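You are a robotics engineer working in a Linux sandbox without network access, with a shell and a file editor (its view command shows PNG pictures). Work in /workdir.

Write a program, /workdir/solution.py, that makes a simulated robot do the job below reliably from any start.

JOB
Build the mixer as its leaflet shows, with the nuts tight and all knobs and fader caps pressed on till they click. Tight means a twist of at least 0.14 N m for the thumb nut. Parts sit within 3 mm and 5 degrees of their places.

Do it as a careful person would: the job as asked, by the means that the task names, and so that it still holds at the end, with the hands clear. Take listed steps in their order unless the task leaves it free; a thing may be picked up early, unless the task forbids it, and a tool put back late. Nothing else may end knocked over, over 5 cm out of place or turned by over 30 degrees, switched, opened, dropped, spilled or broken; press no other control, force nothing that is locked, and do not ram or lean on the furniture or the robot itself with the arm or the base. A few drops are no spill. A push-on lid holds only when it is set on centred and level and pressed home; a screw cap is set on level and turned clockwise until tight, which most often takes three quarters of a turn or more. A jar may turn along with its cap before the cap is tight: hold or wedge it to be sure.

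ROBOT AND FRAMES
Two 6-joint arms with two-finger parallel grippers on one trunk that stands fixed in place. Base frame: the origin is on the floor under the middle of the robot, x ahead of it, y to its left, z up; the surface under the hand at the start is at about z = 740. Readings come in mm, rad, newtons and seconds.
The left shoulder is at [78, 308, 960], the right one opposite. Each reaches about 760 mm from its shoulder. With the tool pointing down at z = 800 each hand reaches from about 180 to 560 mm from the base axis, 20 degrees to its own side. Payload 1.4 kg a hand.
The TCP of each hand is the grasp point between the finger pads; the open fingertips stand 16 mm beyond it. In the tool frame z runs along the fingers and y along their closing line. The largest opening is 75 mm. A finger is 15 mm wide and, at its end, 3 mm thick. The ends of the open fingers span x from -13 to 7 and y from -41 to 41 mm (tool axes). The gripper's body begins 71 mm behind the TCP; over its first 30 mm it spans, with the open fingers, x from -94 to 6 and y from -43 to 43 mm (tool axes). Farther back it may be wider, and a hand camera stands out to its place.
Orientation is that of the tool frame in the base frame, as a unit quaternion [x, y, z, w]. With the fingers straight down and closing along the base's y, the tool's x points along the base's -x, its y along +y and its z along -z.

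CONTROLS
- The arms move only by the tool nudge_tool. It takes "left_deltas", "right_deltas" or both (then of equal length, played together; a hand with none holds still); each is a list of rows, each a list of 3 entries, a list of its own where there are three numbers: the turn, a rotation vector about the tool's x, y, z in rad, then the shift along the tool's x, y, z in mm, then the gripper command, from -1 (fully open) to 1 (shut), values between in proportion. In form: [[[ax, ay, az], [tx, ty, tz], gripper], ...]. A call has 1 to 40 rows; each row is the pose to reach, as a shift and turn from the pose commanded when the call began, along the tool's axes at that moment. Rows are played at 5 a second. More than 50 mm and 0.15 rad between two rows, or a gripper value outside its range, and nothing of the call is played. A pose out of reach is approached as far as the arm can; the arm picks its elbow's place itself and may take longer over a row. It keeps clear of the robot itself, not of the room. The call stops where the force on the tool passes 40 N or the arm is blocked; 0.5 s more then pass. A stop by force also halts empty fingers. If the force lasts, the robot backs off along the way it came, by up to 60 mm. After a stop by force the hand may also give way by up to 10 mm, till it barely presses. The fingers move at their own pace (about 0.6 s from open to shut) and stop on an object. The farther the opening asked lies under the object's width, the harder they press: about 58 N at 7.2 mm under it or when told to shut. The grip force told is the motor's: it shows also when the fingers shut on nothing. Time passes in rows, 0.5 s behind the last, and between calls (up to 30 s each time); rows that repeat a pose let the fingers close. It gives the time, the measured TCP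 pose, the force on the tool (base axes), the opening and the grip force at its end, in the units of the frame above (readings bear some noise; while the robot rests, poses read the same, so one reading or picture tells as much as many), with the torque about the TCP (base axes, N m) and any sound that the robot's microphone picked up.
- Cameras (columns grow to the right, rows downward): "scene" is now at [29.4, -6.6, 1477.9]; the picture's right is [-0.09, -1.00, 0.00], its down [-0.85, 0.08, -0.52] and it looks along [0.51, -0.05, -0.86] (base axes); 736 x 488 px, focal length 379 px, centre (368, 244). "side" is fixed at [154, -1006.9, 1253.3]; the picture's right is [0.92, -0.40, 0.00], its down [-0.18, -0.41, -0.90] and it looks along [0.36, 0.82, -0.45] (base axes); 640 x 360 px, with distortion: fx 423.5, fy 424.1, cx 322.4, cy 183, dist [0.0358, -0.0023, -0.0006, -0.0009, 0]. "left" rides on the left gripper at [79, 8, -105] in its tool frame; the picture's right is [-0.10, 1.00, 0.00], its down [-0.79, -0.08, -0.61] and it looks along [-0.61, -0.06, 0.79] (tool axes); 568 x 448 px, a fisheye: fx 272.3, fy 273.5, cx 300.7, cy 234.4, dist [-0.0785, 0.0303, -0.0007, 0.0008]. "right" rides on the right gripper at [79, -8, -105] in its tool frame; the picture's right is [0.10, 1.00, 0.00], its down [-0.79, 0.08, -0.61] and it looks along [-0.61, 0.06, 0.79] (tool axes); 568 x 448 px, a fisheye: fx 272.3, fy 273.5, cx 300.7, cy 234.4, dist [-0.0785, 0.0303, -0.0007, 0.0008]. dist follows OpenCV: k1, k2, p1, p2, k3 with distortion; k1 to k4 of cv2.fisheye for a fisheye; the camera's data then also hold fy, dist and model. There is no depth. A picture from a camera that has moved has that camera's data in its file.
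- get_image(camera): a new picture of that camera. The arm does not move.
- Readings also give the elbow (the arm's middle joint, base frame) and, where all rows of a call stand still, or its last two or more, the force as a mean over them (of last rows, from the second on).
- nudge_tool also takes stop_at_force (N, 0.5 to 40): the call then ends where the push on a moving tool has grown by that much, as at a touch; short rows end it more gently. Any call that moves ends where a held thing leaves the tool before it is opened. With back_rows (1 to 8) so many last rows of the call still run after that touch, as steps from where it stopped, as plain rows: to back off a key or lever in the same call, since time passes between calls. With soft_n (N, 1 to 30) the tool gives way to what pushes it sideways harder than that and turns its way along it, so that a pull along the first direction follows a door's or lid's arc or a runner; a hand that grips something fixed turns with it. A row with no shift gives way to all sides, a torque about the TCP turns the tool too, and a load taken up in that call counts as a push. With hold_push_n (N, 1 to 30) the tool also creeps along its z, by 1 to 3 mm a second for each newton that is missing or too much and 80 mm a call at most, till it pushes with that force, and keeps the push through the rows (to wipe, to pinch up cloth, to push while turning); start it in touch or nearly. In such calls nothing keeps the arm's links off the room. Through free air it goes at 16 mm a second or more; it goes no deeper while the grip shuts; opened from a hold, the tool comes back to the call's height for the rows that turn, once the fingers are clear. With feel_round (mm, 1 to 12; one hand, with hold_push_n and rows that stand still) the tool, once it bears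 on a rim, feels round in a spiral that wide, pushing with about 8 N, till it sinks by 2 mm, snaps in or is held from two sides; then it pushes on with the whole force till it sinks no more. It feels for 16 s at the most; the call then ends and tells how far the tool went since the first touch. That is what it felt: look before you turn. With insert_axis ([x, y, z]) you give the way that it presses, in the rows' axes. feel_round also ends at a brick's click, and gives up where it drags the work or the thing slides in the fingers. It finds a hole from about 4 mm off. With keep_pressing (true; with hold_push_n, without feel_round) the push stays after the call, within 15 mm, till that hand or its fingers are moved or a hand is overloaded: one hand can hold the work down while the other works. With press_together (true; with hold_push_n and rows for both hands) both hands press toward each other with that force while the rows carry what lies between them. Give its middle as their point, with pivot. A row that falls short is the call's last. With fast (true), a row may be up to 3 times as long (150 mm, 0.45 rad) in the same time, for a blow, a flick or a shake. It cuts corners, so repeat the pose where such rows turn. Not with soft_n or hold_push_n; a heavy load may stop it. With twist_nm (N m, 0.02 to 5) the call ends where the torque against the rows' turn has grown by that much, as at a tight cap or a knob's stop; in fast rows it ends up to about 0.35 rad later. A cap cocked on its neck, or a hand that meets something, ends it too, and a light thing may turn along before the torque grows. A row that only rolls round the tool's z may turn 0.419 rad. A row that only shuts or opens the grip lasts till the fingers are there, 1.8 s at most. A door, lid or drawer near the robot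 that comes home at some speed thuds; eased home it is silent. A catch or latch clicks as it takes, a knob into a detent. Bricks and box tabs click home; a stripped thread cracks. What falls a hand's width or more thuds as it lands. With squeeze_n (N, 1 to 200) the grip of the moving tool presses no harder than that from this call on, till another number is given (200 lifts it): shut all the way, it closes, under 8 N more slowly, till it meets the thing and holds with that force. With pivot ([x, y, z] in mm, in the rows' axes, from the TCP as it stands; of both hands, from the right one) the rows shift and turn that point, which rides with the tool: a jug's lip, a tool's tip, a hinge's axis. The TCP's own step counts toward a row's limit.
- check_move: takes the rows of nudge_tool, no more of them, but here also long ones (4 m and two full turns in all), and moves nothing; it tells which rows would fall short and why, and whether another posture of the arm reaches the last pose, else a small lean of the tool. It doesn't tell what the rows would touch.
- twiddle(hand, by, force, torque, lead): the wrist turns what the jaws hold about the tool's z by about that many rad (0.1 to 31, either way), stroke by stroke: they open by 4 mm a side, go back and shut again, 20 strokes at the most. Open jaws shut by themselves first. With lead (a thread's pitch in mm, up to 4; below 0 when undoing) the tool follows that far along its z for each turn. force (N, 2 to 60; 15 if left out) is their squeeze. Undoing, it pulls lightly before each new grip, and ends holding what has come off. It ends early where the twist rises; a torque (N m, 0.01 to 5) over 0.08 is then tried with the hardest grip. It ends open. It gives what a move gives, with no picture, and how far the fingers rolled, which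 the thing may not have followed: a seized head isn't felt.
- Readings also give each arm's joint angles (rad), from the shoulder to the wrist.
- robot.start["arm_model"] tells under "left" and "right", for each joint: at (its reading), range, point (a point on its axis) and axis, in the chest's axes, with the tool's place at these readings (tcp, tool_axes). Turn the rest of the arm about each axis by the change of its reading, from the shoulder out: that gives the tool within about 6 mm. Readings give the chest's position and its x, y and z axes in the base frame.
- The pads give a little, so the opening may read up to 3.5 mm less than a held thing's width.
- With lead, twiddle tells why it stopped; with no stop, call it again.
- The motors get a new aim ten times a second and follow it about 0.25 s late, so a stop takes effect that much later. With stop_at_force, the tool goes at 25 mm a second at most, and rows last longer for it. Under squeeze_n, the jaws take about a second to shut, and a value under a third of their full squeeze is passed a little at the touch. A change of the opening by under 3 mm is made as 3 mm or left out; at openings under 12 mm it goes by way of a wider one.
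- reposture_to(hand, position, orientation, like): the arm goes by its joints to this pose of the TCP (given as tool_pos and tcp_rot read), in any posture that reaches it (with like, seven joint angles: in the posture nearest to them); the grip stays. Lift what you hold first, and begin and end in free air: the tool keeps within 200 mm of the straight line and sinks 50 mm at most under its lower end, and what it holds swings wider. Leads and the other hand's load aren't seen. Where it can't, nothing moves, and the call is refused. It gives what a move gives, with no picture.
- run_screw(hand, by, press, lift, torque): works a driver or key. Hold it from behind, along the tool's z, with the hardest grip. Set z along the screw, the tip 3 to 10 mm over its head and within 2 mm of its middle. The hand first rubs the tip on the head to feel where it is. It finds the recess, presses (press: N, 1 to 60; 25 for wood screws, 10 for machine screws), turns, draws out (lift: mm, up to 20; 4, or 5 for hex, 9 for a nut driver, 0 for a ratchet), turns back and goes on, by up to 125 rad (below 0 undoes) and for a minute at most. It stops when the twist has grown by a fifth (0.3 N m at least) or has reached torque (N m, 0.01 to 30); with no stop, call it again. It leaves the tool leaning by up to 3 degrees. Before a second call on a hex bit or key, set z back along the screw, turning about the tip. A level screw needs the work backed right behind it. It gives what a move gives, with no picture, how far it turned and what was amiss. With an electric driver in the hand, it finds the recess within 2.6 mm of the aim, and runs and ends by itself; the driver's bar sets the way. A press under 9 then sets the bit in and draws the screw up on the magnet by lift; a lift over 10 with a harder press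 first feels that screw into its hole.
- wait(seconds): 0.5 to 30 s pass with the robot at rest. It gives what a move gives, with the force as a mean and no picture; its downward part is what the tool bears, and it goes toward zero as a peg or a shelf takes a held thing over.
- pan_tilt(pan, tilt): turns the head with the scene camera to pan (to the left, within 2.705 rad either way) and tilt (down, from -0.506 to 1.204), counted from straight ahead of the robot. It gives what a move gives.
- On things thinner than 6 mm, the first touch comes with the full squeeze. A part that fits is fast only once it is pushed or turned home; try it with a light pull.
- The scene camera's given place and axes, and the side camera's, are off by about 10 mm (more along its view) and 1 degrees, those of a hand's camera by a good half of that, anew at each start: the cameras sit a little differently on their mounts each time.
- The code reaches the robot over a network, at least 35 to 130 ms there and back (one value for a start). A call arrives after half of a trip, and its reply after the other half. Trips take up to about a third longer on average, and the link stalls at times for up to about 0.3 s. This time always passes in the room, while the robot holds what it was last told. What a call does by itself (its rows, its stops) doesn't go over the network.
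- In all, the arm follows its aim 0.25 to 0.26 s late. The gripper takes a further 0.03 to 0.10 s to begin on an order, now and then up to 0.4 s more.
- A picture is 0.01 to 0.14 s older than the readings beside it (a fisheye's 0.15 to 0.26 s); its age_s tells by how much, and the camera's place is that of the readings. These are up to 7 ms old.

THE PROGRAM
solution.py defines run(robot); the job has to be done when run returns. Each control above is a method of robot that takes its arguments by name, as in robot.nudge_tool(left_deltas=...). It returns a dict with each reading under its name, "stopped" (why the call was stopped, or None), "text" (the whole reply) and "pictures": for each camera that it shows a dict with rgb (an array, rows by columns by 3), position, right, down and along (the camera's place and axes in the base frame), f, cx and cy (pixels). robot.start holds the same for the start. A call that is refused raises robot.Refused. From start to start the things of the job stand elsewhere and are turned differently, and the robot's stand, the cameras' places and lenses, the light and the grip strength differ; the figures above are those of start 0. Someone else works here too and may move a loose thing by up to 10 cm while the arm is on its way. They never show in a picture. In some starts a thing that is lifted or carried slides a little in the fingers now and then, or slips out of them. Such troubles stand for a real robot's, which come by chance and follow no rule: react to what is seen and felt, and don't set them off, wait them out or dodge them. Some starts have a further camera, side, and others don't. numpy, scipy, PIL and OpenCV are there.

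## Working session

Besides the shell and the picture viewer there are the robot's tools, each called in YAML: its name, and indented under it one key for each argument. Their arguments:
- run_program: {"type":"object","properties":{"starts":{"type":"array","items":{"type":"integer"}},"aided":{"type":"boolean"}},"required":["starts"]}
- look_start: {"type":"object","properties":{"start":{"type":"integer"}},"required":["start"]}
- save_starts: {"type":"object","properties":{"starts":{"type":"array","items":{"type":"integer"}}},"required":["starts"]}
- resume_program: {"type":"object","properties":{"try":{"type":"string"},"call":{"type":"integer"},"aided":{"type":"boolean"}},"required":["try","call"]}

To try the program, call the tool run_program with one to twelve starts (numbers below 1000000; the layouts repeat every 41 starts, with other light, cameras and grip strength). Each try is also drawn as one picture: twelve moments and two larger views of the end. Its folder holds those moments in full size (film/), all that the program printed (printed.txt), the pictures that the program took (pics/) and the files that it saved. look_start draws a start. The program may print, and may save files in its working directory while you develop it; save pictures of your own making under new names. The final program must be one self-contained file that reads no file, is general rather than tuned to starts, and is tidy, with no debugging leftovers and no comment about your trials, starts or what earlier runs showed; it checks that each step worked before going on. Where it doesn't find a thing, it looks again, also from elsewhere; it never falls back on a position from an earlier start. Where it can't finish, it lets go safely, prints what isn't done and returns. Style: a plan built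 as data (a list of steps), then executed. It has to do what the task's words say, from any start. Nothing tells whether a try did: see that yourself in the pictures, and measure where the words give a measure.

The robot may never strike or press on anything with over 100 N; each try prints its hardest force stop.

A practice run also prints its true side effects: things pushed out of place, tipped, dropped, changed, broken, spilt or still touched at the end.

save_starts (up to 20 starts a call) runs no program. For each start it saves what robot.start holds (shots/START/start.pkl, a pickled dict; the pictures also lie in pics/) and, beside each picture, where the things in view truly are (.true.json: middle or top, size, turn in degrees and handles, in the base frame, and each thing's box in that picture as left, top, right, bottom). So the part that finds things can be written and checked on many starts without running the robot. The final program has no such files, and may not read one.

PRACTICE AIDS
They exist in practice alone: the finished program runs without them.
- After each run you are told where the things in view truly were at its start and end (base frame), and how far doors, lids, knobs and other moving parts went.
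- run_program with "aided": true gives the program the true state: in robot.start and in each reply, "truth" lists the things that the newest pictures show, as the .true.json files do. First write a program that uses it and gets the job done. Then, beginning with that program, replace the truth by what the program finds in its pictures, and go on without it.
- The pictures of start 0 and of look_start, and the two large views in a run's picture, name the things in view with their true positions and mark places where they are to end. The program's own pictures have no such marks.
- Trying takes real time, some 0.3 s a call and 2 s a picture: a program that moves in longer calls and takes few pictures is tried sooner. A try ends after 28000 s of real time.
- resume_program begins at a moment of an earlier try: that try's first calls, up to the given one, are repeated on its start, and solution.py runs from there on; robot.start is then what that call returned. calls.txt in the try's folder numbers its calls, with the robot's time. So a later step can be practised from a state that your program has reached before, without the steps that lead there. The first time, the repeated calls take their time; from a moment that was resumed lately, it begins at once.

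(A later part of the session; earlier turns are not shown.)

```bash
cd /workdir && cat src/c_models.py src/j_plan.py; cat hx.py
```

```text
# ---------------------------------------------------------------- the kit and the fingers
# The mixer's frame has x towards the MAIN side, y towards the GAIN row and z up from its foot.

COLUMNS = (-69, -23, 23, 69)  # CH1, CH2, CH3, MAIN
GAIN_ROW, TONE_ROW, MAIN_ROW, FADER_ROW = 52, 14, -36, -38
STUDS = [(x, y) for x in (-111, 111) for y in (-76, 76)]
RACK_SLOTS = (-66, -22, 22, 66)
RACK_FLOOR, CASE_FLOOR, PLATE_FOOT, PLATE_TOP, STUD_TOP, SHAFT_TOP, LEVER_TOP = 6.0, 8.0, 50.0, 52.0, 60.5, 68.0, 63.0
HANDLE_X, HANDLE_Z = 111.0, 31.0
CARD_LYING = 6.0  # the height of a card's board when it lies flat
SIGNS = (-1, 1)
CREAM = (225, 215, 190)
GROUND = [box((-900, 900), (-900, 900), (-20, 0), (112, 130, 145), tracked=False)]
PLATE_GROUND = [box((-900, 900), (-900, 900), (-20, 0), CREAM, tracked=False)]


def shaft_rows(main):
    return GAIN_ROW, MAIN_ROW if main else TONE_ROW


def card_marks(main):
    """Points on a card, by the colour that shows there."""
    return {"red" if main else "green": [(0, y, z) for y in range(-66, 67, 12) for z in (10, 16, 22)],
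            "yellow": [(0, y, 3) for y in range(-24, 25, 8)],
            "teal": [(0, y + 3 * a, 33 + 3 * b) for y in shaft_rows(main) for a in SIGNS for b in SIGNS]}


def card_model(main, x=0.0, z=0.0):
    board = ((200, 75, 65), (125, 38, 25)) if main else ((70, 125, 75), (40, 58, 25))
    solids = [box(around(x, 1.26), (-72, 72), (z, z + 35.7), *board)]
    solids += [box(around(x, 2.4), (s * 72, s * 80), (z, z + 37.7), (62, 60, 60), (38, 35, 35)) for s in SIGNS]
    for y in shaft_rows(main):
        solids += [box(around(x, 5.85), around(y, 6.9), (z + 26.6, z + 39.5), (55, 90, 95), (40, 58, 52)),
                   cylinder(x, y, 2.5, (z + 39.5, z + 60), (170, 165, 160), (125, 115, 105), sides=10)]
    if not main:
        solids += [box(around(x, 4.7), around(FADER_ROW, 31.9), (z + 28.6, z + 39.7), ANY),
                   box(around(x, 1.2), around(FADER_ROW, 4), (z + 39.7, z + 55), ANY)]
    return solids


def stray_model(main):
    """A card that is in no slot shows its gold contacts, too."""
    return card_model(main) + [box(around(0, 1.3), (-28, 28), (0, 6), (190, 175, 80), (190, 175, 80))]


def rack_model():
    solids = [box((-88.2, 88.2), (-83.1, 83.1), (0, RACK_FLOOR), (155, 115, 75))]
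    for a, b in zip((-89.5, *RACK_SLOTS), (*RACK_SLOTS, 89.5)):
        solids += [box((a + 1.6, b - 1.6), around(s * 64, 4.9), (RACK_FLOOR, 26), (190, 140, 90), (110, 70, 35))
                   for s in SIGNS]
    return solids


def case_model():
    wall, red = ((80, 80, 82), (48, 48, 50)), (175, 50, 40)
    solids = [box((-122, 122), (-86, 86), (2, CASE_FLOOR), (35, 105, 55))]
    for s in SIGNS:
        solids += [box((-126.7, 126.7), (s * 85.9, s * 89.5), (2, PLATE_FOOT), *wall),
                   box((s * 122, s * 126.7), (-86, 86), (2, PLATE_FOOT), *wall),
                   box((s * 126.7, s * 137.1), (-90.7, 90.7), (2, 48.4), (125, 85, 60))]
        for x in COLUMNS:
            socket, guide = (red, red) if x == COLUMNS[-1] else ((40, 40, 40), (200, 195, 175))
            solids.append(box(around(x + s * 4.7, 1.75), (-29.6, 29.6), (CASE_FLOOR, 12.8), socket))
            solids += [box(around(x + s * 6.2, 1.6), around(end * 78.9, 7.2), (CASE_FLOOR, 42.3), guide)
                       for end in SIGNS]
    for x, y in STUDS:
        solids += [cylinder(x, y, 5.5, (CASE_FLOOR, PLATE_FOOT), (170, 170, 170), ANY, sides=6, tracked=False),
                   cylinder(x, y, 1.9, (PLATE_FOOT, STUD_TOP), ANY, sides=8)]
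    return solids


def plate_model(z=0.0, hole=(85, 100, 110)):
    face = (z + 2, z + 2.02)
    solids = [box((-125, 125), (-90, 90), (z, face[0]), CREAM, CREAM)]
    for x in COLUMNS:
        main = x == COLUMNS[-1]
        solids += [cylinder(x, y, 4.35, face, hole, flat=True) for y in shaft_rows(main)]
        if not main:
            solids.append(box(around(x, 2.7), around(FADER_ROW, 28), face, hole, flat=True))
    solids += [cylinder(x, y, 3.4, face, hole, flat=True) for x, y in STUDS]
    for k, lamp in enumerate([(170, 60, 50), (200, 160, 60)] + [(75, 130, 70)] * 4):
        solids += [box(around(x, 3.1), around(23.1 - 5.83 * k, 1.6), face, lamp, flat=True) for x in (64, 74)]
    for x in (-HANDLE_X, HANDLE_X):
        solids += [cylinder(x, y, 5, (face[0], z + 30), ANY, sides=6, tracked=False) for y in (-32, 32)]
        solids.append(box(around(x, 4), (-36, 36), around(z + HANDLE_Z, 4), ANY, tracked=False))
    return solids


def round_model(profile, colour, vivid=True):
    """A turned part from its (radius, height) steps."""
    return [cylinder(0, 0, *zip(a, b), colour, colour, sides=20, vivid=vivid) for a, b in zip(profile, profile[1:])]


KNOB = ((8.5, 0), (8.5, 15.6), (7.1, 18))
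PART_MODELS = {
    "nut": [cylinder(0, 0, 6.5, (0, 4.4), ANY), cylinder(0, 0, 9.6, (4.4, 13), ANY, sides=20),
            cylinder(0, 0, 3.1, (13, 13.02), ANY, flat=True)],
    "red": round_model(KNOB, (140, 30, 28)),
    "blue": round_model(KNOB, (35, 65, 140)),
    "yellow": round_model(KNOB, (160, 125, 20)),
    "black": round_model(((14, 0), (14, 15.6), (12.6, 18)), (30, 30, 32), vivid=False),
    "cap": [box((-6.6, 6.6), (-11.9, 11.9), (0, 12.4), (215, 205, 195), (85, 85, 85)),
            box((-6.4, 6.4), (-0.6, 0.6), (12.4, 12.42), (60, 55, 50), flat=True)],
}
LOOKALIKES = {"nut": "yellow", "yellow": "nut", "cap": "black", "black": "cap"}  # toppled, and from afar


@functools.cache
def part_model(kind, lie):
    """A part that stands on its foot (lie 0), lies on its side with its top towards x (1) or is upside down (2)."""
    T = pose(rotation([0, lie * 90 * DEG, 0]))
    if kind == "cap":
        hole = box((-1.8, 1.8), (-4.5, 4.5), (0, -0.02), ANY, flat=True)
        T[[0, 2], [2, 0]] *= 1.08, 0.93  # whichever face is uppermost looks wider for being bright
    else:
        hole = cylinder(0, 0, 3.3, (0, -0.02), ANY, flat=True)
    corners = apply(T, corners_of(PART_MODELS[kind]))
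    T[:3, 3] = -(corners[:, 0].min() + corners[:, 0].max()) / 2, 0, -corners[:, 2].min()
    return [solid.at(T) for solid in PART_MODELS[kind] + [hole] * (lie > 0)]


class Seat:
    """The place of a nut, knob or cap on the mixer, and the pin (stud, shaft or lever) that takes it."""

    def __init__(self, kind, x, y):
        self.kind, self.home = kind, shift(x, y, PLATE_TOP if kind == "nut" else PLATE_TOP + 2)
        self.top = shift(x, y, {"nut": STUD_TOP, "cap": LEVER_TOP}.get(kind, SHAFT_TOP))
        self.fast = False


def closed_model():
    """What shows of the mixer once the faceplate is on."""
    solids = [box((-126.7, 126.7), (-89.5, 89.5), (2, PLATE_FOOT), (48, 48, 50), (48, 48, 50), tracked=False)]
    solids += [box((s * 126.7, s * 137.1), (-90.7, 90.7), (2, 48.4), (125, 85, 60)) for s in SIGNS]
    solids += [cylinder(x, y, 1.9, (PLATE_TOP, STUD_TOP), ANY, sides=8) for x, y in STUDS]
    for x in COLUMNS:
        main = x == COLUMNS[-1]
        solids += [cylinder(x, y, 2.5, (PLATE_TOP, SHAFT_TOP), (170, 165, 160), (125, 115, 105), sides=10)
                   for y in shaft_rows(main)]
        if not main:
            solids.append(box(around(x, 1.2), around(FADER_ROW, 4), (PLATE_TOP, LEVER_TOP), ANY))
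    return solids + plate_model(PLATE_FOOT, (70, 65, 55))


# A finger's sections from tip to root, in the tool's frame: z, x from, x to, y from, y to.
FINGER = ((16, -4.7, 7.2, 0, 2.6), (-8.9, -24.8, 6.5, 0.3, 7.4), (-48, -65.8, 7.2, 4.2, 22.9), (-70, -89, 7, 4, 24))
# The outermost points of the gripper's body and of its camera.
HAND_CORNERS = np.array([(x, s * y, z, 1) for x, y, z in ((-97, 46, -68), (9, 46, -68), (112, 24, -119))
                         for s in SIGNS])


def finger_model(opening):
    solids = []
    for s in SIGNS:
        rings = [[(x, s * (opening / 2 + y), z) for x, y in ((x0, y0), (x1, y0), (x1, y1), (0.3 * x0 + 0.7 * x1, y1))]
                 for z, x0, x1, y0, y1 in FINGER]
        solids += [Solid(rings[k + 1], rings[k], (30, 30, 32), (30, 30, 32), tracked=k < 2) for k in range(3)]
    return solids




# ---------------------------------------------------------------- the plan

# The wrists' favourite roll in each attempt at a step, so that no two attempts are alike.
ROLLS = (0.0, 0.8, -0.8, 0.4, -0.4, 1.2, -1.2, 0.2, -0.6, 0.6, -0.2, 1.0)
CHANNELS = COLUMNS[:3]


def make_plan():
    """The leaflet's steps: what each is called, the method that does it and that method's arguments."""
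    return [
        ("case in front of the robot", Assembly.place_case),
        *[(f"card of channel {k + 1}", Assembly.fit_card, k) for k in range(3)],
        ("main card", Assembly.fit_card, 3),
        ("faceplate", Assembly.fit_plate),
        *[(f"thumb nut {k + 1}", Assembly.fit_nut, Seat("nut", x, y)) for k, (x, y) in enumerate(STUDS)],
        *[(f"red gain knob {k + 1}", Assembly.fit_knob, Seat("red", x, GAIN_ROW)) for k, x in enumerate(CHANNELS)],
        *[(f"blue tone knob {k + 1}", Assembly.fit_knob, Seat("blue", x, TONE_ROW)) for k, x in enumerate(CHANNELS)],
        ("black main knob", Assembly.fit_knob, Seat("black", COLUMNS[3], MAIN_ROW)),
        ("yellow knob", Assembly.fit_knob, Seat("yellow", COLUMNS[3], GAIN_ROW)),
        *[(f"fader cap {k + 1}", Assembly.fit_knob, Seat("cap", x, FADER_ROW)) for k, x in enumerate(CHANNELS)],
        ("last look", Assembly.inspect),
    ]


def carry_out(work, title, action, *arguments):
    """Does one step; after a setback it frees the hands, looks round again and has another go."""
    for attempt, work.rig.favourite_roll in enumerate(ROLLS):
        try:
            if attempt or work.bench.table is None:
                work.free_hands()
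                work.bench.survey()
            action(work, *arguments)
            return True
        except work.rig.setbacks as trouble:
            print(f"{title}: {trouble}")
            work.wary = True
    return False


def run(robot):
    work, plan = Assembly(robot), make_plan()
    for done, step in enumerate(plan):
        if not carry_out(work, *step):
            work.give_up()
            print("Not done:", ", ".join(title for title, *_ in plan[done:]))
            return
    print("The mixer is built.")
import json,pickle,time,numpy as np
import mixer as M
from mixer import *
np.set_printoptions(precision=2,suppress=True,linewidth=170)
class Log:
    def __init__(s,robot): s.r=robot; s.start=robot.start; s.Refused=robot.Refused; s.f=open('log.jsonl','w'); s.n=0; s.t=0; s.w('start',{},robot.start); s.last=robot.start
    def w(s,n,k,r):
        d={a:b for a,b in r.items() if a not in('pictures','text')}; d['extra']=extra(r)
        s.f.write(json.dumps({'n':s.n,'call':n,'args':{a:(len(b) if a.endswith('deltas') else b) for a,b in k.items()},'r':d},default=lambda o:o.tolist())+'\n'); s.f.flush()
    def __getattr__(s,n):
        def f(**k):
            r=getattr(s.r,n)(**k); s.n+=1; s.w(n,k,r); s.last=r; s.t=r.get('time',s.t); return r
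        return f
def extra(r): return [l[:400] for l in r['text'].split('\n') if l and not l.startswith(('left_','right_','time','chest','head','left joints','right joints','stops so far','stopped in row'))]
def find(r,n): return [t for t in r['truth'] if t['name']==n]
def say(a,t='',goal=None):
    r=a.rig.robot.last; g=gap_between(a.aim,a.reading) if goal is None else gap_between(goal,a.pose)
    print(t,a.name[0],'#%d'%a.rig.robot.n,'p',a.pose[:3,3].round(1),'e',g[3:].round(1),(g[:3]/DEG).round(1),'F',a.force,'op',a.opening,(r.get('stopped') or '')[8:90],*extra(r))
MODELS={'rack':rack_model()+[b for x in RACK_SLOTS for b in card_model(x==22,x,6)]+GROUND,'case':case_model()+GROUND,'plate':plate_model()+GROUND}
def init(rig,st):
    for n,k,off in(('main card','rack',-22),('mixer case','case',0),('faceplate','plate',0)):
        t=find(st,n)[0]; rig.calibration.put(k,on_table(*t['centre'][:2],t['yaw']*DEG)@shift(off))
    for a in rig.arms: a.find_fingers(Picture(st['pictures'][a.name]))
def see(a,k,slide=40,model=None,others=(),pic=None):
    pic=pic or a.picture(); cal=a.rig.calibration; g=inv(a.camera)@cal.place(k)
    f=locate(pic,model or MODELS[k],g,LOOSE,[a.fingers(),*others],slide); X=inv(a.tool_in_camera)@f.pose
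    ok=f.quality>.6 and cal.learn(k,a.reading,a.side,X); W=a.pose@X; d=gap_between(cal.place(k),W)
    print(' see',k,'#%d'%a.rig.robot.n,'q%.2f'%f.quality,len(f.outline),ok,'mis%.0f'%getattr(cal,'misfit',0),'jump',(f.pose@inv(g)@a.tool_in_camera-a.tool_in_camera)[:3,3].round(1),'res',d[3:].round(1),(d[:3]/DEG).round(1))
    return W
def dump(rig,name,**k):
    st=dict(cal=rig.calibration,arms=[{a:b for a,b in vars(x).items() if a!='rig'} for x in rig.arms],k=k); pickle.dump(st,open(f'st_{name}.pkl','wb')); print('DUMP',name,rig.robot.n)
def restore(robot,path):
    st=pickle.load(open(path,'rb')); rig=Rig.__new__(Rig); rig.robot=robot; rig.calibration=st['cal']; rig.arms=[]
    for d in st['arms']: a=Arm.__new__(Arm); vars(a).update(d); a.rig=rig; rig.arms.append(a)
    rig.left,rig.right=rig.arms; return rig,st['k']
def tip(place,yaw,tilt): return hand_pose(place,yaw*DEG,tilt*DEG)@shift(-1,0,-16)
def held(a,model,guess,t='',pic=None,slide=20):
    pic=pic or a.picture(); f=locate(pic,model,a.tool_in_camera@guess,(.1,.1,.1,10,10,10),[a.fingers()],slide); X=inv(a.tool_in_camera)@f.pose; d=untwist(inv(guess)@X)
    print(' held',t,'#%d'%a.rig.robot.n,'q%.2f'%f.quality,len(f.outline),d[3:].round(1),(d[:3]/DEG).round(1),'world lean',(rotation_vector(inv(levelled(a.pose@X))@a.pose@X)/DEG).round(1)); return X,pic
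MODELS['closed']=closed_model()+GROUND
def part_on_table(a,kind,p,yaw=0,slide=30):
    pic=a.picture(); C=a.camera; g=inv(C)@on_table(p[0],p[1],yaw)
    f=locate(pic,PART_MODELS[kind]+GROUND,g,(1e-3,1e-3,.5 if kind=='cap' else 1e-3,30,30,.7),[a.fingers()],slide,roll=0,zoom=0)
    W=C@f.pose; r=W[:3,3]-C[:3,3]; w=C[:3,3]+r*(740-C[2,3])/r[2]
    f=Fit(pic,PART_MODELS[kind]+GROUND,inv(C)@on_table(w[0],w[1],yaw_of(W)),(1e-3,1e-3,.5 if kind=='cap' else 1e-3,30,30,.7),[a.fingers()],spacing=2,reaches=(4,2.5,2)); W=C@f.pose
    print(' part',kind,'#%d'%a.rig.robot.n,'q%.2f'%f.quality,len(f.outline),W[:3,3].round(1),'moved',(W[:2,3]-p[:2]).round(1),'yaw %.1f'%(yaw_of(W)/DEG)); return levelled(W)
def part_held(a,kind,X,pic=None,sp=(.02,.02,.02,3,3,1)):
    pic=pic or a.picture(); f=Fit(pic,PART_MODELS[kind],a.tool_in_camera@X,sp,[a.fingers()],spacing=2,reaches=(6,4,2.5,2)); Y=inv(a.tool_in_camera)@f.pose; d=untwist(inv(X)@Y)
    print(' held',kind,'#%d'%a.rig.robot.n,'q%.2f'%f.quality,len(f.outline),d[3:].round(1),(d[:3]/DEG).round(1)); return Y,pic
def truly(robot,n,near):
    ts=find(robot.last,n); t=min(ts,key=lambda t:norm(np.subtract(t['centre'][:2],near[:2]))) if ts else None; print(' truth',t and {k:v for k,v in t.items() if k not in('name','size','box')})
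import functools,traceback
def trace(robot,cls,names,fmt=None):
    for n in names:
        def wrap_(f,n=n):
            @functools.wraps(f)
            def g(self,*a,**k):
                n0=robot.n
                try: r=f(self,*a,**k)
                except Exception as e: print(f'[{n0}-{robot.n}] {n} RAISED {e!r}'); raise
                print(f'[{n0}-{robot.n}]',n,*[short(x) for x in a],'->',short(r) if r is not None else ''); return r
            return g
        setattr(cls,n,wrap_(getattr(cls,n)))
def short(x):
    if isinstance(x,Arm): return x.name[0].upper()+'(op%.1f)'%x.opening
    if isinstance(x,Part): return '%s(%.0f,%.0f)'%(x.kind,*x.place)+(' lie%d yaw%.0f'%(x.lie,yaw_of(x.pose)/DEG) if x.lie else '')
    if isinstance(x,Transfer): return 'T(%s,%.0f,w%d,tilt%.0f)'%(x.arm.name[0],x.cost,x.width,np.arccos(-x.take[2,2])/DEG)
    if isinstance(x,Load): return x.kind
    if isinstance(x,Seat): return '%s@%d,%d'%(x.kind,*x.home[:2,3])
    if isinstance(x,View): return 'v'+x.arm.name[0]
    if isinstance(x,np.ndarray) and x.shape==(4,4): return '(%.1f,%.1f,%.1f;%.1f)'%(*x[:3,3],yaw_of(x)/DEG)
    if isinstance(x,np.ndarray) and x.ndim==3: return 'path%d>%s'%(len(x),short(x[-1]))
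    if isinstance(x,float): return '%.2f'%x
    if isinstance(x,(tuple,list)): return '['+' '.join(short(y) for y in x)+']'
    return str(x)[:60]
def verbose(robot):
    old=Bench.learn
    def learn(self,view,thing,fit):
        before=self.place(thing); ok=old(self,view,thing,fit); W=view.camera@fit.pose; d=gap_between(self.place(thing),W); j=gap_between(before,self.place(thing))
        if self.table is not None or not ok: print('    see',thing,view.arm.name[0],'#%d'%robot.n,'q%.2f'%fit.quality,len(fit.outline),'' if ok else 'REJECTED','jump',j[3:5].round(1),'res',d[3:].round(1),(d[:3]/DEG).round(1))
        return ok
    Bench.learn=learn
    oc=Rig.call
    def call(self,control,**k):
        r=oc(self,control,**k); e=[x for x in extra(r) if not x.startswith('The grip now')]
        e=[x for x in e if not x.startswith('hardest press')]
        if r.get('stopped') or e: print('    #%d'%robot.n,(r.get('stopped') or '')[:150],*e)
        return r
    Rig.call=call
def keep(w,name):
    pickle.dump(dict(bench={k:v for k,v in vars(w.bench).items() if k!='rig'},arms=[{a:b for a,b in vars(x).items() if a!='rig'} for x in w.rig.arms]),open(f'st_{name}.pkl','wb'))
def revive(cls,robot,path):
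    st=pickle.load(open(path,'rb')); w=cls.__new__(cls); rig=w.rig=Rig.__new__(Rig); rig.robot=robot; rig.clicks=0; rig.favourite_roll=0; rig.setbacks=(Trouble,ValueError,getattr(robot,'Refused',Trouble)); rig.calibration=st['bench']['calibration']; rig.arms=[]
    for d in st['arms']: a=Arm.__new__(Arm); vars(a).update(d); a.rig=rig; rig.arms.append(a)
    rig.left,rig.right=rig.arms; w.bench=Bench(rig); vars(w.bench).update(st['bench']); w.planner=Planner(w.bench); w.wary=False; w.fumbles=0
    for p in w.bench.parts: p.lie=getattr(p,'lie',0)
    for a in rig.arms:
        if not hasattr(a,'table_side'): a.table_side=(GRID[w.bench.table][:,1]*a.side).max()
    return w
import contextlib,sys
@contextlib.contextmanager
def quiet(tail=3):
    with open('out.txt','w',buffering=1) as f, contextlib.redirect_stdout(f):
        try: yield
        except Exception: traceback.print_exc(file=sys.stdout)
    print(''.join(l[:200].rstrip()+'\n' for l in open('out.txt').readlines()[-tail:]))
def record(robot):
    old=View.__init__; f=open('views.pkl','wb'); cnt=[0]
    def init(self,arm):
        old(self,arm); pickle.dump(dict(n=robot.n,name=arm.name,position=robot.last['pictures'][arm.name]['position'],tool=self.tool,tic=arm.tool_in_camera,opening=arm.opening,tint=arm.table_tint,load=arm.load and (arm.load.kind,arm.load.pose),things={k:arm.rig.calibration.place(k) for k in Calibration.THINGS},truth=robot.last.get('truth')),f); f.flush()
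    View.__init__=init

def margins(robot):
    old=Fit.__init__; f=open('q.txt','w',buffering=1); names={'check_card','refit','height_on_pin','take_plate','watch','check_plate','find_part','find_fingers','touch','rest_card','fit_stray'}
    def init(self,*a,**k):
        old(self,*a,**k); fr=sys._getframe(1)
        while fr and fr.f_code.co_name not in names: fr=fr.f_back
        if fr:
            L=fr.f_locals; kind=L.get('kind') or getattr(L.get('seat'),'kind',None) or getattr(L.get('load'),'kind','')
            print(robot.n,fr.f_code.co_name,kind or '-','%.2f'%self.quality,id(L.get('seat'))%9973,file=f)
    Fit.__init__=init
def harness(robot):
    robot=Log(robot); verbose(robot); record(robot); margins(robot)
    trace(robot,Handling,'slide_card examine stand_up take rest_card hover pick set_down draw_in drag_case slide_in check_card take_plate lay_plate leave_plate check_plate'.split())
    trace(robot,Assembly,'thread press height_on_pin screw_down free_hands put_back seek_flats play_on_stud'.split())
    oh=Assembly.touch; ot=Assembly.thread; cur=[None]
    def thread(self,arm,seat): cur[0]=seat; return ot(self,arm,seat)
    def touch(self,arm,goal,case):
        r=oh(self,arm,goal,case); off=r[2][:3,3]-cur[0].top[:3,3]; ac=(inv(case)@goal)[:3,1]; print('    held (%.1f,%.1f,%.1f)'%(off@np.cross(ac,UP),off@ac,off[2])); return r
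    Assembly.touch=touch; Assembly.thread=thread
    os_=Bench.survey; ol=Planner.stray_leg; osi=Bench.sight
    def desc(T): return '%s ypr%s'%(apply(T,(0,0,30)).round(1),Rotation.from_matrix(T[:3,:3]).as_euler('ZXY',degrees=True).round(1))
    def leg(self,end):
        mv=ol(self,end); arm,h,rest=mv.arm,mv.take,mv.rest; T=self.bench.stray@h
        print('LEG #%d'%robot.n,desc(self.bench.stray),arm.name,'cost%.0f op%d'%(mv.cost,mv.opening),'y%.0f'%apply(h,(1.2,0,12.5))[1],'dir',h[:3,2].round(2),'tilt%.0f'%(np.arccos(-T[2,2])/DEG),'->',rest is not None and desc(rest)); return mv
    def sight(self,view,thing):
        r=osi(self,view,thing)
        if thing=='card': print('    see card #%d'%robot.n,desc(r))
        return r
    Planner.stray_leg=leg; Bench.sight=sight; ocl=Handling.close_on
    def close_on(self,arm,load):
        ocl(self,arm,load)
        if load.kind=='card': print('    grip #%d'%robot.n,arm.opening)
    Handling.close_on=close_on
    def survey(self):
        try: os_(self)
        finally: keep(type('W',(),dict(bench=self,rig=self.rig)),'s%d'%robot.n)
        print('SURVEY #%d'%robot.n,*[k+short(self.place(k)) for k in self.things()],*[short(p) for p in self.parts])
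    Bench.survey=survey
    oc=M.carry_out; cnt=[0]
    def carry_out(work,title,*a):
        print('STEP',title,'#%d t%.0f'%(robot.n,robot.t)); keep(work,str(robot.n)); return oc(work,title,*a)
    M.carry_out=carry_out
    return robot
def go_on(robot,path,title,count=99):
    w=revive(Assembly,robot,path)
    for x in w.rig.arms: x.read(robot.start)
    plan=make_plan(); k=[p[0] for p in plan].index(title)
    for step in plan[k:k+count]:
        if not M.carry_out(w,*step): print('GAVE UP',step[0]); w.free_hands(); break
    else: print('built')
def dropper(robot,columns,stop=False,later=()):
    """Practice only: opens the fingers once per listed column, just after the card is lifted."""
    old=Handling.slide_in; todo=set(columns); rng=np.random.default_rng(int(abs(robot.start['left_tool_pos'][0])*10))
    def slide_in(self,arm,seat):
        col=int(np.argmin(abs(np.array(COLUMNS)-seat[0,3])))
        if col in todo:
            todo.discard(col)
            if col in later:
                way=arm.way_to(arm.raised(self.bench.place('case')@seat@inv(arm.load.pose)),step=15); arm.follow(way[:rng.integers(2,len(way)+1)])
            arm.move(shift(*rng.normal(0,2,2))@arm.pose); arm.load=None; arm.grip(arm.opening+7); print('DROPPED',col,'#%d'%robot.n,arm.pose[:3,3].round())
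            if stop:
                self.free_hands(); self.bench.survey(); keep(self,'drop'); print('KEPT #%d'%robot.n); raise KeyboardInterrupt
            raise Trouble('the card was dropped on purpose')
        return old(self,arm,seat)
    Handling.slide_in=slide_in
def plate_dropper(robot,fracs):
    """Practice only: opens the fingers part way along the faceplate's last path."""
    old=Handling.carry_plate; todo=list(fracs)
    def carry_plate(self,arm,path,height):
        if todo and height==OVER_CASE and norm(gap_between(path[-1],self.bench.place('case'))[3:])<20:
            fr=todo.pop(0); old(self,arm,path[:int(len(path)*fr)],height); arm.load=None; arm.grip(arm.opening+9); arm.move(arm.pose,rest=4)
            print('DROPPED #%d'%robot.n,fr,[(t['centre'],t['yaw'],t.get('tilt')) for t in find(robot.last,'faceplate')]); raise Trouble('the plate was dropped on purpose')
        return old(self,arm,path,height)
    Handling.carry_plate=carry_plate
def fresh(robot,racked=(),carded=(0,1,2,3),closed=False,fitted=()):
    """Practice only: a new Assembly in the middle of an earlier try."""
    pics={}; r=robot.wait(seconds=0.5)
    for n in('left','right'): pics[n]=robot.get_image(camera=n)['pictures'][n]
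    robot.start=dict(r,pictures=pics); w=Assembly(robot); b=w.bench; b.racked,b.carded,b.closed=set(racked),set(carded),closed
    for t in fitted:
        s=[p[2] for p in make_plan() if p[0]==t][0]; s.fast=True; b.fitted.append(s)
    return w
def steps(w,title,count=99):
    plan=make_plan(); k=[p[0] for p in plan].index(title)
    for step in plan[k:k+count]:
        if not M.carry_out(w,*step): print('GAVE UP',step[0]); w.free_hands(); break
    else: print('built')
```

```bash
cd /workdir && sed -n 256,292p src/g_planning.py; cat src/e_views.py
```

```text
            way = np.array([start @ shift(-back) for back in range(0, 50, 8)])
            reached = ease(way @ hold, arm.side).min() > 0
            if reached and clearance(way @ hold, 0, relief).min() > 2 and not wide[cells(way[:, :3, 3])].any():
                return arm, way @ hold
        raise Trouble(f"the {part.kind} part is out of reach")

    def spot_for(self, arm):
        """A free place on the table where a hand can stand the part that it holds."""
        held, relief = arm.pose @ arm.load.pose, self.bench.obstacles()
        for spot in self.spots(Part(arm.load.kind, held)):
            places = spot @ turned(np.arange(0, 360, 15) * DEG)
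            poses = places @ inv(arm.load.pose)
            free = clearance(shift(z=4) @ poses, arm.opening + 14, relief) > 0
            costs = np.where(free, awkwardness(arm, poses, 25), np.inf)
            if np.isfinite(costs.min()):
                return places[costs.argmin()]
        raise Trouble(f"there is no room to put the {arm.load.kind} part down")

    def low_way(self, arm, goal):
        """The way on which a hand takes its part to a goal no higher than it must, so that a slip does little harm."""
        way, relief = np.array(arm.way_to(goal, 0, 18)[:-1]), self.bench.obstacles()
        feet = (way @ arm.load.pose)[:, :3, 3]
        below = np.maximum(cv2.dilate(relief, disc(22))[cells(feet)], 18)
        lifts = 8 - np.minimum(feet[:, 2] - TABLE - below, clearance(way, arm.opening, cv2.dilate(relief, disc(6))))
        heights = np.minimum(way[:, 2, 3] - TABLE + np.maximum(lifts, 0), CRUISE)
        heights = np.lib.stride_tricks.sliding_window_view(np.pad(heights, 1), 3).max(1)
        return [arm.raised(T, height) for T, height in zip(way, heights)] + [goal]

    def spots(self, part, keep_clear=lambda places: True):
        """Places on the table where a part can stand well away from all else, handiest first."""
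        taken = (self.bench.obstacles([part]) > 0) | ~self.bench.table & ~self.bench.low
        room, inland = (cv2.distanceTransform(mask.astype(np.uint8), cv2.DIST_L2, 5)[::6, ::6] * CELL
                        for mask in (~taken, self.bench.table))
        places = GRID[::6, ::6]
        reach = np.min([norm(places - ARM_BASE[:2] * [1, arm.side], axis=-1) for arm in self.arms], 0)
        costs = 0.5 * np.maximum(reach, 440) + 0.1 * norm(places - part.place, axis=-1) + 0.15 * inland
        costs += 0.5 * np.maximum(BODY_FRONT + 150 - places[..., 0], 0) - 2 * np.minimum(room, 42)
# ---------------------------------------------------------------- what a hand camera sees on the table

CELL, GRID_CORNER = 2.5, np.array([100.0, -800.0])
GRID = GRID_CORNER + CELL * np.moveaxis(np.indices((350, 620)), 0, -1)
# Colours as they differ from the table's: the range of hue (degrees) and of strength, in log ratios.
TINTS = {"blue": (105, 165, 0.2, 9), "red": (-28, 10, 0.45, 9), "yellow": (-96, -54, 0.38, 9),
         "wood": (-62, -38, 0.4, 9), "green": (-165, -115, 0.35, 9), "teal": (165, 195, 0.22, 9),
         "pale": (-85, -25, 0.1, 0.4), "table": (0, 361, -1, 0.075)}


def disc(radius):
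    return cv2.getStructuringElement(cv2.MORPH_ELLIPSE, (2 * int(radius / CELL) + 1,) * 2)


def cells(points):
    index = np.round((points[..., :2] - GRID_CORNER) / CELL).astype(int)
    return tuple(np.moveaxis(np.clip(index, 0, np.array(GRID.shape[:2]) - 1), -1, 0))


class Part:
    """A loose nut, knob or cap. Its pose is level, on the table or the faceplate, however it lies."""

    def __init__(self, kind, T, weight=1.0, lie=0):
        self.kind, self.pose, self.weight, self.lie = kind, T, weight, lie

    @property
    def has_sides(self):
        return self.kind == "cap" or self.lie == 1

    @property
    def solids(self):
        return part_model(self.kind, self.lie)

    @property
    def place(self):
        return self.pose[:2, 3]

    @property
    def on_mixer(self):
        return self.pose[2, 3] > TABLE + 30


def edge_support(solids, fit):
    """How well a fit's edges were found, most of all those of holes and lines."""
    marks = fit.found[np.array([solid.flat for solid in solids])[fit.outline.owner]]
    return fit.quality + (marks - 0.25).sum() / (len(marks) + 6)


def how_it_lies(part, views):
    """The part, in whichever way of lying best explains some close views of it."""
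    kinds = {part.kind, LOOKALIKES.get(part.kind, part.kind)}
    trials = [Part(kind, part.pose, part.weight, lie) for kind in sorted(kinds) for lie in range(kind != part.kind, 3)]
    trials = [Part(trial.kind, trial.pose @ pose(about_z(yaw * DEG)), trial.weight, trial.lie) for trial in trials
              for yaw in range(0, 360 if trial.lie == 1 else 180 if trial.has_sides else 1, 30)]
    doubts = [0.02 * (trial.lie > 0) + 0.12 * (trial.lie == 1 and trial.kind != "cap") for trial in trials]
    scores, poses = np.array([0.1 * (trial.kind != part.kind) for trial in trials]), {}
    for view in views:
        fits = {trial: fit for trial in trials if (fit := view.find_part(trial, 0.35))}
        best = max(fits.values(), key=lambda fit: fit.merit, default=None)
        if best and best.quality > 0.6:
            misfits = {trial: view.misfit(trial.solids, fit.pose, best.outline) for trial, fit in fits.items()}
            gaps = np.log([misfits.get(trial, np.inf) / min(misfits.values()) for trial in trials])
            support = np.array([edge_support(trial.solids, fits[trial]) if trial in fits else 0.35 for trial in trials])
            scores += np.minimum(gaps, 0.6) + doubts - 0.3 * support
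            poses.update({trial: view.grounded(view.camera @ fit.pose, TABLE) for trial, fit in fits.items()})
    found = trials[scores.argmin()]
    if found not in poses:
        raise Trouble(f"the {part.kind} part is not where it was")
    return Part(found.kind, poses[found], part.weight, found.lie)


class View:
    """A hand camera's picture, placed in the room by the newest calibration."""

    def __init__(self, arm):
        self.arm, self.picture = arm, arm.picture()
        self.reading, self.fingers, self.held = arm.reading, arm.fingers(), arm.carried()
        logs = np.log(cv2.GaussianBlur(self.picture.rgb.astype(np.float32), (0, 0), 0.8) + 10)
        self.light, tint = np.exp(logs.max(-1)), logs[..., ::2] - logs[..., 1:2]
        if arm.table_tint is None:
            tints = self.on_grid(np.dstack([tint, self.light]), 0, GRID[100:240:2, 120:520:2]).reshape(-1, 3)
            counts, *edges = np.histogram2d(*tints[tints[:, 2] > 55, :2].T, 30, [[-0.3, 0.06], [-0.12, 0.24]])
            peak = np.unravel_index(cv2.GaussianBlur(counts, (0, 0), 1).argmax(), counts.shape)
            arm.table_tint = np.array([edge[k:k + 2].mean() for edge, k in zip(edges, peak)])
        self.tint = tint - arm.table_tint
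        hue, strength = np.arctan2(self.tint[..., 1], self.tint[..., 0]) / DEG, norm(self.tint, axis=-1)
        self.masks = {name: ((hue - a) % 360 < b - a) & (c < strength) & (strength < d)
                      for name, (a, b, c, d) in TINTS.items()}
        self.masks["table"] &= self.light > 42
        self.masks["pale"] &= self.light > 100

    @property
    def tool(self):
        return self.arm.rig.calibration.true_pose(self.reading, self.arm.side)

    @property
    def camera(self):
        return self.tool @ inv(self.arm.tool_in_camera)

    def pixels_of(self, points):
        return self.picture.project(apply(inv(self.camera), points))

    def on_grid(self, image, height, grid=GRID):
        """An image of the picture's size, laid onto the level plane at a height over the table."""
        pixels = self.pixels_of(np.dstack([grid, np.full(grid.shape[:2], TABLE + height)]))
        pixels = np.where(self.picture.shows(pixels)[..., None], pixels, -9).astype(np.float32)
        return cv2.remap(image.astype(np.float32), pixels[..., 0], pixels[..., 1], cv2.INTER_LINEAR)

    def covered(self, scene=()):
        """The pixels that show the fingers, something of the scene, or nothing of use."""
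        pixels = np.moveaxis(np.indices(self.light.shape)[::-1, 1::3, 1::3], 0, -1)
        bodies = [self.fingers, *self.held] + [(solids, inv(self.camera) @ T) for solids, T in scene]
        hit = cast(bodies, self.picture.rays(pixels.reshape(-1, 2)))[1].reshape(pixels.shape[:2]) >= 0
        hit = (hit | ~self.picture.shows(pixels)).astype(np.uint8)
        return cv2.dilate(cv2.resize(hit, self.light.shape[::-1], interpolation=cv2.INTER_NEAREST), np.ones((3, 3))) > 0

    def best_rectangle(self, tint, half, height):
        """The score and pose of the rectangle on the table that a colour fills best."""
        inside, table = (self.on_grid(self.masks[name], height, GRID[::2, ::2]) for name in (tint, "table"))
        offsets = (np.moveaxis(np.indices((75, 75)), 0, -1) - 37) * 2 * CELL
        trials = []
        for yaw in np.arange(0, 180, 7.5) * DEG:
            beyond = (abs(offsets @ about_z(yaw)[:2, :2]) - half).max(-1)
            core, ring = (beyond < 0) * 1.0, ((beyond > 0) & (beyond < 25)) * 1.0
            scores = sum(cv2.filter2D(image, -1, kernel, borderType=cv2.BORDER_CONSTANT)
                         for image, kernel in ((inside, core - 2 * ring), (table, 0.3 * ring - core))) / core.sum()
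            trials.append((scores.max(), on_table(*GRID[::2, ::2].reshape(-1, 2)[scores.argmax()], yaw)))
        return max(trials, key=lambda trial: trial[0])

    def evidence(self, tints, scene):
        """For each tint an image that is high where it shows beside a scene's things, and low on table or rack."""
        free = ~self.covered(scene)
        bare = self.masks["table"] | self.masks["wood"]
        return {tint: cv2.GaussianBlur(((self.masks[tint] - 0.5 * bare) * free).astype(np.float32), (0, 0), 1.5)
                for tint in tints}

    def likeness(self, solids, T):
        """How well the picture's reds and greens agree with those of a model at T in the camera's frame."""
        pixels = np.moveaxis(np.indices(self.light.shape)[::-1, ::2, ::2], 0, -1).reshape(-1, 2)
        pixels = pixels[self.picture.shows(pixels)]
        colour, index, _ = cast([(solids, T), self.fingers, *self.held], self.picture.rays(pixels))
        own = (index >= 0) & (index < len(solids)) & (colour[:, 0] > 0)
        if own.sum() < 50:
            return 0.0
        redness = np.log((colour[own, 0] + 10) / (colour[own, 1] + 10))
        return np.corrcoef(redness, self.tint[pixels[own, 1], pixels[own, 0], 0])[0, 1]

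    def fit_part(self, kind, T):
        """Fits a part that stands on the table near T."""
        spread = (1e-3, 1e-3, 0.5 if kind == "cap" else 1e-3, 20, 20, 0.5)
        return Fit(self.picture, PART_MODELS[kind] + GROUND, inv(self.camera) @ T, spread, [self.fingers],
                   reaches=(5, 3, 2, 2), spacing=2.0)

    def grounded(self, T, level):
        """A part's pose T, slid along the line of sight until it stands at a level."""
        eye = self.camera[:3, 3]
        ray = T[:3, 3] + 9 * UP - eye
        return pose(about_z(yaw_of(T)), eye + ray * (level + 9 - eye[2]) / ray[2] - 9 * UP)

    def find_part(self, part, least=0.55):
        """The fit of a part within a finger's width or two of where it is thought to be, or None."""
        camera, T, turning = self.camera, part.pose, part.has_sides
        solids = part.solids + (PLATE_GROUND if part.on_mixer else GROUND)
        starts = likely_poses(self.picture, solids, inv(camera) @ T, [self.fingers], 28, 20 * DEG * turning, 0, 4)
        guesses = [self.grounded(near, T[2, 3]) for near in [T] + [camera @ start for start in starts]]
        fits = [Fit(self.picture, solids, inv(camera) @ guess, (1e-3, 1e-3, 0.5 if turning else 1e-3, 20, 20, 6),
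                    [self.fingers], reaches=(5, 3, 2, 2), spacing=2.0) for guess in guesses]
        fits = [fit for fit in fits if fit.quality > least and self.is_coloured_like(part.kind, fit.pose)]
        return max(fits, key=lambda fit: fit.merit, default=None)

    def misfit(self, solids, T, outline):
        """How much of the picture round an outline is left unexplained by a model at T, in whatever light."""
        (left, top), (right, bottom) = outline.pixels.min(0) - 5, outline.pixels.max(0) + 5
        pixels = np.moveaxis(np.mgrid[top:bottom:0.5, left:right:0.5][::-1], 0, -1)
        faces = [solid.painted(solid.normals) for solid in solids]
        normals, index, _ = cast([(faces, T)], self.picture.rays(pixels.reshape(-1, 2)))
        inside, marked = (index >= 0)[:, None], np.array([solid.flat for solid in solids] + [False])[index]
        shading = np.c_[inside, normals, normals ** 2, normals * np.roll(normals, 1, 1)] * inside
        ground = np.c_[~inside, (pixels.reshape(-1, 2) - (left, top)) / 40] * ~inside
        terms, logs = (cv2.GaussianBlur(image.reshape(*pixels.shape[:2], -1), (0, 0), blur).reshape(len(index), -1)
                       for image, blur in ((np.c_[marked, shading, ground], 1.8),
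                                           (np.log(self.picture.colours(pixels) + 10), 1.0)))
        seen, terms = np.c_[(logs.mean(1) + 0.5 * terms[:, 0]) / 2, logs[:, ::2] - logs[:, 1:2]], terms[:, 1:]
        weights = np.linalg.solve(terms.T @ terms + np.eye(terms.shape[1]), terms.T @ seen)
        return norm(seen - terms @ weights, axis=1).mean()

    def is_coloured_like(self, kind, T):
        """Whether the picture has a part's colour where that part would be at T in the camera's frame."""
        points = [(x, y, z) for x in (-5, 0, 5) for y in (-5, 0, 5) for z in (4, 8, 12)]
        pixels = self.picture.project(apply(T, points))
        rows, columns = np.round(pixels[self.picture.shows(pixels)]).astype(int).T[::-1]
        counts = {name: self.masks[name][rows, columns].sum() for name in ("red", "blue", "yellow")}
        own = "yellow" if kind == "nut" else kind
        return counts[own] > 8 if own in counts else max(counts.values()) < 6

    def has_even_top(self, place):
        """Whether a yellow part has the evenly lit top of a knob, and not the gleam and the hole of a nut."""
        patch = np.array([(x, y, 0) for x in range(-4, 5) for y in range(-4, 5) if x * x + y * y <= 20])
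        colours = self.picture.colours(self.pixels_of(place + 18 * UP + patch[::2, None] + patch)) + 10
        light, blueness = colours.sum(-1), np.log(colours[..., 2] / colours[..., 1]).mean(1) - self.arm.table_tint[1]
        return (light.std(1) / light.mean(1) + np.maximum(blueness + 0.35, 0)).min() < 0.065

    def parts(self, scene, table):
        """The loose parts in the picture. scene: the large things; table: the cells of the table's top."""
        camera, free = self.camera, ~self.covered(scene)
        coloured = self.masks["red"] | self.masks["blue"] | self.masks["yellow"]
        plain = ~self.masks["table"] & ~cv2.dilate(coloured.astype(np.uint8), np.ones((5, 5))).astype(bool)
        found = []
        for tint, mask in [(name, self.masks[name]) for name in ("red", "blue", "yellow")] + [("plain", plain)]:
            mask = cv2.morphologyEx((mask & free).astype(np.uint8), cv2.MORPH_OPEN, np.ones((2, 2)))
            for contour in cv2.findContours(mask, cv2.RETR_CCOMP, cv2.CHAIN_APPROX_SIMPLE)[0]:
                if cv2.contourArea(contour) < 700:
                    cv2.drawContours(mask, [cv2.convexHull(contour) if tint == "yellow" else contour], -1, 1, -1)
            depth = cv2.GaussianBlur(cv2.distanceTransform(mask, cv2.DIST_L2, 5), (0, 0), 1)
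            peaks = np.argwhere((depth > 2) & (depth == cv2.dilate(depth, np.ones((9, 9)))))
            for row, column in sorted(peaks, key=lambda peak: -depth[tuple(peak)]):
                ray = camera[:3, :3] @ self.picture.rays((column, row))
                distance = (TABLE + 8 - camera[2, 3]) / min(ray[2], -0.01)
                spot, scale = camera[:3, 3] + distance * ray, distance / self.picture.focal[0]
                radius = (depth[row, column] + 0.8) * scale
                if distance > 620 or not 5 < radius < 20 or not table[cells(spot)]:
                    continue
                angles = np.arange(24) * np.pi / 12
                ring = (column, row) + np.c_[np.cos(angles), np.sin(angles)] * (radius + 10) / scale
                ring = np.round(ring[self.picture.shows(ring)]).astype(int).T[::-1]
                if self.masks["table"][tuple(ring)].sum() >= 9 and all(norm(p.place - spot[:2]) > 14 for p in found):
                    found += self.name_part(tint, radius, spot, distance)
        return found

    def name_part(self, tint, radius, spot, distance):
        """The part, if any, that fits a round blob of a tint."""
        if tint == "yellow":
            trials = [("yellow" if self.has_even_top(spot - 8 * UP) else "nut", 0)]
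        elif tint == "plain":
            trials = [("black", 0)] if radius > 11.7 else [("cap", yaw * DEG) for yaw in range(0, 180, 30)]
        else:
            trials = [(tint, 0)]
        fits = [(kind, self.fit_part(kind, on_table(*spot[:2], yaw))) for kind, yaw in trials]
        kind, fit = max(fits, key=lambda named: named[1].merit)
        T = levelled(self.camera @ fit.pose)
        sure = fit.quality > (0.3 if kind == "nut" else 0.5)
        return [Part(kind, T, (0.5 + fit.quality / 2) * (300 / distance) ** 3)] if sure else []
```

```bash
cd /workdir && cat t104.py dv.py ob.py; ls runs/075_start83 | head -40; ls runs/075_start83/film
```

```text
import os
from t90 import *
from t91 import sheet
def draw(b,rel,T=None):
    im=cv2.cvtColor(np.clip(rel*3+30*(rel>0),0,200).astype(np.uint8),cv2.COLOR_GRAY2RGB)
    for s in card_model(False):
        cv2.fillConvexPoly(im,cv2.convexHull(np.round((apply(b.stray if T is None else T,s.corners)[:,1::-1]-GRID_CORNER[::-1])/CELL).astype(np.int32)),(255,80,80))
    return cv2.resize(np.ascontiguousarray(im[60:300,170:490][::-1,::-1]),None,fx=2,fy=2,interpolation=0)
if __name__=='__main__':
    w=state(sys.argv[1],sys.argv[2]); b=w.bench; rel=b.obstacles(['card']); print(b.stray)
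    for a in w.rig.arms:
        for H in(pin_holds(False),rail_holds()):
            P=b.stray@H.takes; tl=np.arccos(-P[:,2,2])/DEG; ok=np.isfinite(awkwardness(a,P,40))&(tl<63); r2=np.maximum(rel,cv2.dilate(rel*(rel>35)*(rel<TALL),disc(4))); c=clearance(P,H.opening,r2)
            print(a.name,H.opening,ok.sum(),(c>-2.5).sum(),[(int(tl[k]),int(c[k]),int(H.efforts[k])) for k in np.argsort(-np.where(ok,c,-999))[:min(6,ok.sum())]])
    sheet([draw(b,rel),cv2.resize(cv2.imread(f'runs/{sys.argv[1]}/film/'+sorted(os.listdir(f'runs/{sys.argv[1]}/film'))[-1])[...,::-1],(640,480))],2)
import json,glob,pickle,cv2,numpy as np
import mixer as M
from mixer import *
from mont import mont
from truth import things
np.set_printoptions(precision=2,suppress=True,linewidth=170)
def rdir(run): return sorted(glob.glob(f'/workdir/runs/{run}*'),key=len)[0]
def load(run,i):
    f=glob.glob(f'{rdir(run)}/pics/{int(i):03d}_*.png')[0]; d=json.load(open(f[:-3]+'json')); d['rgb']=cv2.imread(f)[...,::-1].copy(); c=Picture(d); c.name=f.split('_')[-1][:-4]; return c
def save(im,f='v/a.png'): cv2.imwrite('/workdir/'+f,np.ascontiguousarray(im[...,::-1]))
def shot(s): return pickle.load(open(f'/workdir/shots/{s}/start.pkl','rb'))
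def draw(pic,fits,k=2,gamma=.75,crop=None):
    im=cv2.resize((255*(pic.rgb/255.)**gamma).astype(np.uint8),None,fx=k,fy=k,interpolation=cv2.INTER_CUBIC); P=[]
    for f in fits:
        o=getattr(f,'outline',f)
        if not hasattr(o,'pixels'): continue
        good=getattr(f,'found',np.ones(len(o),bool)); P.append(o.pixels)
        for p,g in zip(o.pixels,good): cv2.circle(im,tuple(np.round((p+.5)*k-.5).astype(int)),1 if k>2.4 else 0,(0,255,255) if g else (255,0,255),-1)
    if crop is not None and P:
        uv=np.vstack(P); a=np.maximum((uv.min(0)-crop)*k,0).astype(int); b=((uv.max(0)+crop)*k).astype(int); im=im[a[1]:b[1],a[0]:b[0]]
    return np.ascontiguousarray(im[::-1,::-1] if pic.fisheye is not None else im)
class OffView(View):
    tool=property(lambda s:s._tool)
def offview(pic,tool,tic,opening,tint,held=()):
    v=OffView.__new__(OffView); v._tool=tool
    a=type('A',(),{})(); a.picture=lambda:pic; a.reading=tool; a.fingers=lambda:(finger_model(opening),tic); a.carried=lambda:list(held); a.table_tint=tint; a.tool_in_camera=tic; a.opening=opening
    View.__init__(v,a); return v
def records(run):
    f=open(rdir(run)+'/views.pkl','rb'); out=[]
    while 1:
        try: out.append(pickle.load(f))
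        except EOFError: break
    fs=[x for x in sorted(glob.glob(rdir(run)+'/pics/*_[lr]*.png'),key=lambda x:int(x.split('/')[-1].split('_')[0])) if int(x.split('/')[-1].split('_')[0])>0]
    pos=[np.array(json.load(open(x[:-3]+'json'))['position']) for x in fs]; k=0
    for r in out:
        while k<len(fs) and norm(pos[k]-r['position'])>.3: k+=1
        r['id']=int(fs[k].split('/')[-1].split('_')[0]) if k<len(fs) else None; k+=1
    return {r['n']:r for r in out}
def loadmodel(k): return PART_MODELS.get(k) or (plate_model() if k=='plate' else card_model(False))
def view(run,n,R=None):
    r=(R or records(run))[n]; v=offview(load(run,r['id']),r['tool'],r['tic'],r['opening'],r['tint'],[(loadmodel(r['load'][0]),r['tic']@r['load'][1])] if r['load'] else []); v.rec=r; return v
def allrecords(run):
    f=open(rdir(run)+'/views.pkl','rb'); out=[]
    while 1:
        try: out.append(pickle.load(f))
        except EOFError: break
    fs=[x for x in sorted(glob.glob(rdir(run)+'/pics/*_[lr]*.png'),key=lambda x:int(x.split('/')[-1].split('_')[0])) if int(x.split('/')[-1].split('_')[0])>0]
    for r,x in zip(out[::-1],fs[::-1]): r['id']=int(x.split('/')[-1].split('_')[0])
    return out
def rview(run,r):
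    v=offview(load(run,r['id']),r['tool'],r['tic'],r['opening'],r['tint'],[(loadmodel(r['load'][0]),r['tic']@r['load'][1])] if r['load'] else []); v.rec=r; return v
# offline bench from the survey that ended at call n of a run
from dv import *
from sv import Stub,mapim
def bench_at(run,n,racked=range(4),carded=(),closed=False):
    A=allrecords(run); R=[r for r in A if n-23<=r['n']<=n]; after=[r for r in A if r['n']>n]
    rig=Rig(Stub(shot(0))); b=Bench(rig); b.racked=set(racked); b.carded=set(carded); b.closed=closed
    for k,T in (after[0] if after else R[-1])['things'].items(): rig.calibration.put(k,T)
    views=[rview(run,r) for r in R]; b.map_table(views); b.parts=agreed([p for v in views for p in v.parts(b.scene(),b.table)])
    return b,views
def first_bench(run):
    R=[r for r in allrecords(run) if r['n']<=24][:14]; rig=Rig(Stub(shot(0))); b=Bench(rig); views=[]
    for r in R:
        a=getattr(rig,r['name']); a.tool_in_camera=r['tic']; a.reading,a.opening=r['tool'],r['opening']; a.table_tint=r['tint']; a.picture=lambda r=r:load(run,r['id']); views.append(View(a))
    b.take_in(views); return b,views
def state(run,n):
    import hx
    class Rb: pass
    return hx.revive(Assembly,Rb(),f'{rdir(run)}/st_{n}.pkl')
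calls.txt
film
film.png
log.jsonl
out.txt
pics
printed.txt
q.txt
solution.py
st_0.pkl
st_126.pkl
st_184.pkl
st_237.pkl
st_s165.pkl
st_s220.pkl
st_s24.pkl
st_s270.pkl
st_s292.pkl
st_s314.pkl
st_s336.pkl
st_s358.pkl
st_s380.pkl
st_s402.pkl
st_s424.pkl
st_s447.pkl
st_s469.pkl
st_s491.pkl
views.pkl
00_0s.png
01_23s.png
02_76s.png
03_98s.png
04_124s.png
05_159s.png
06_212s.png
07_277s.png
08_366s.png
09_492s.png
10_688s.png
11_825s.png
```

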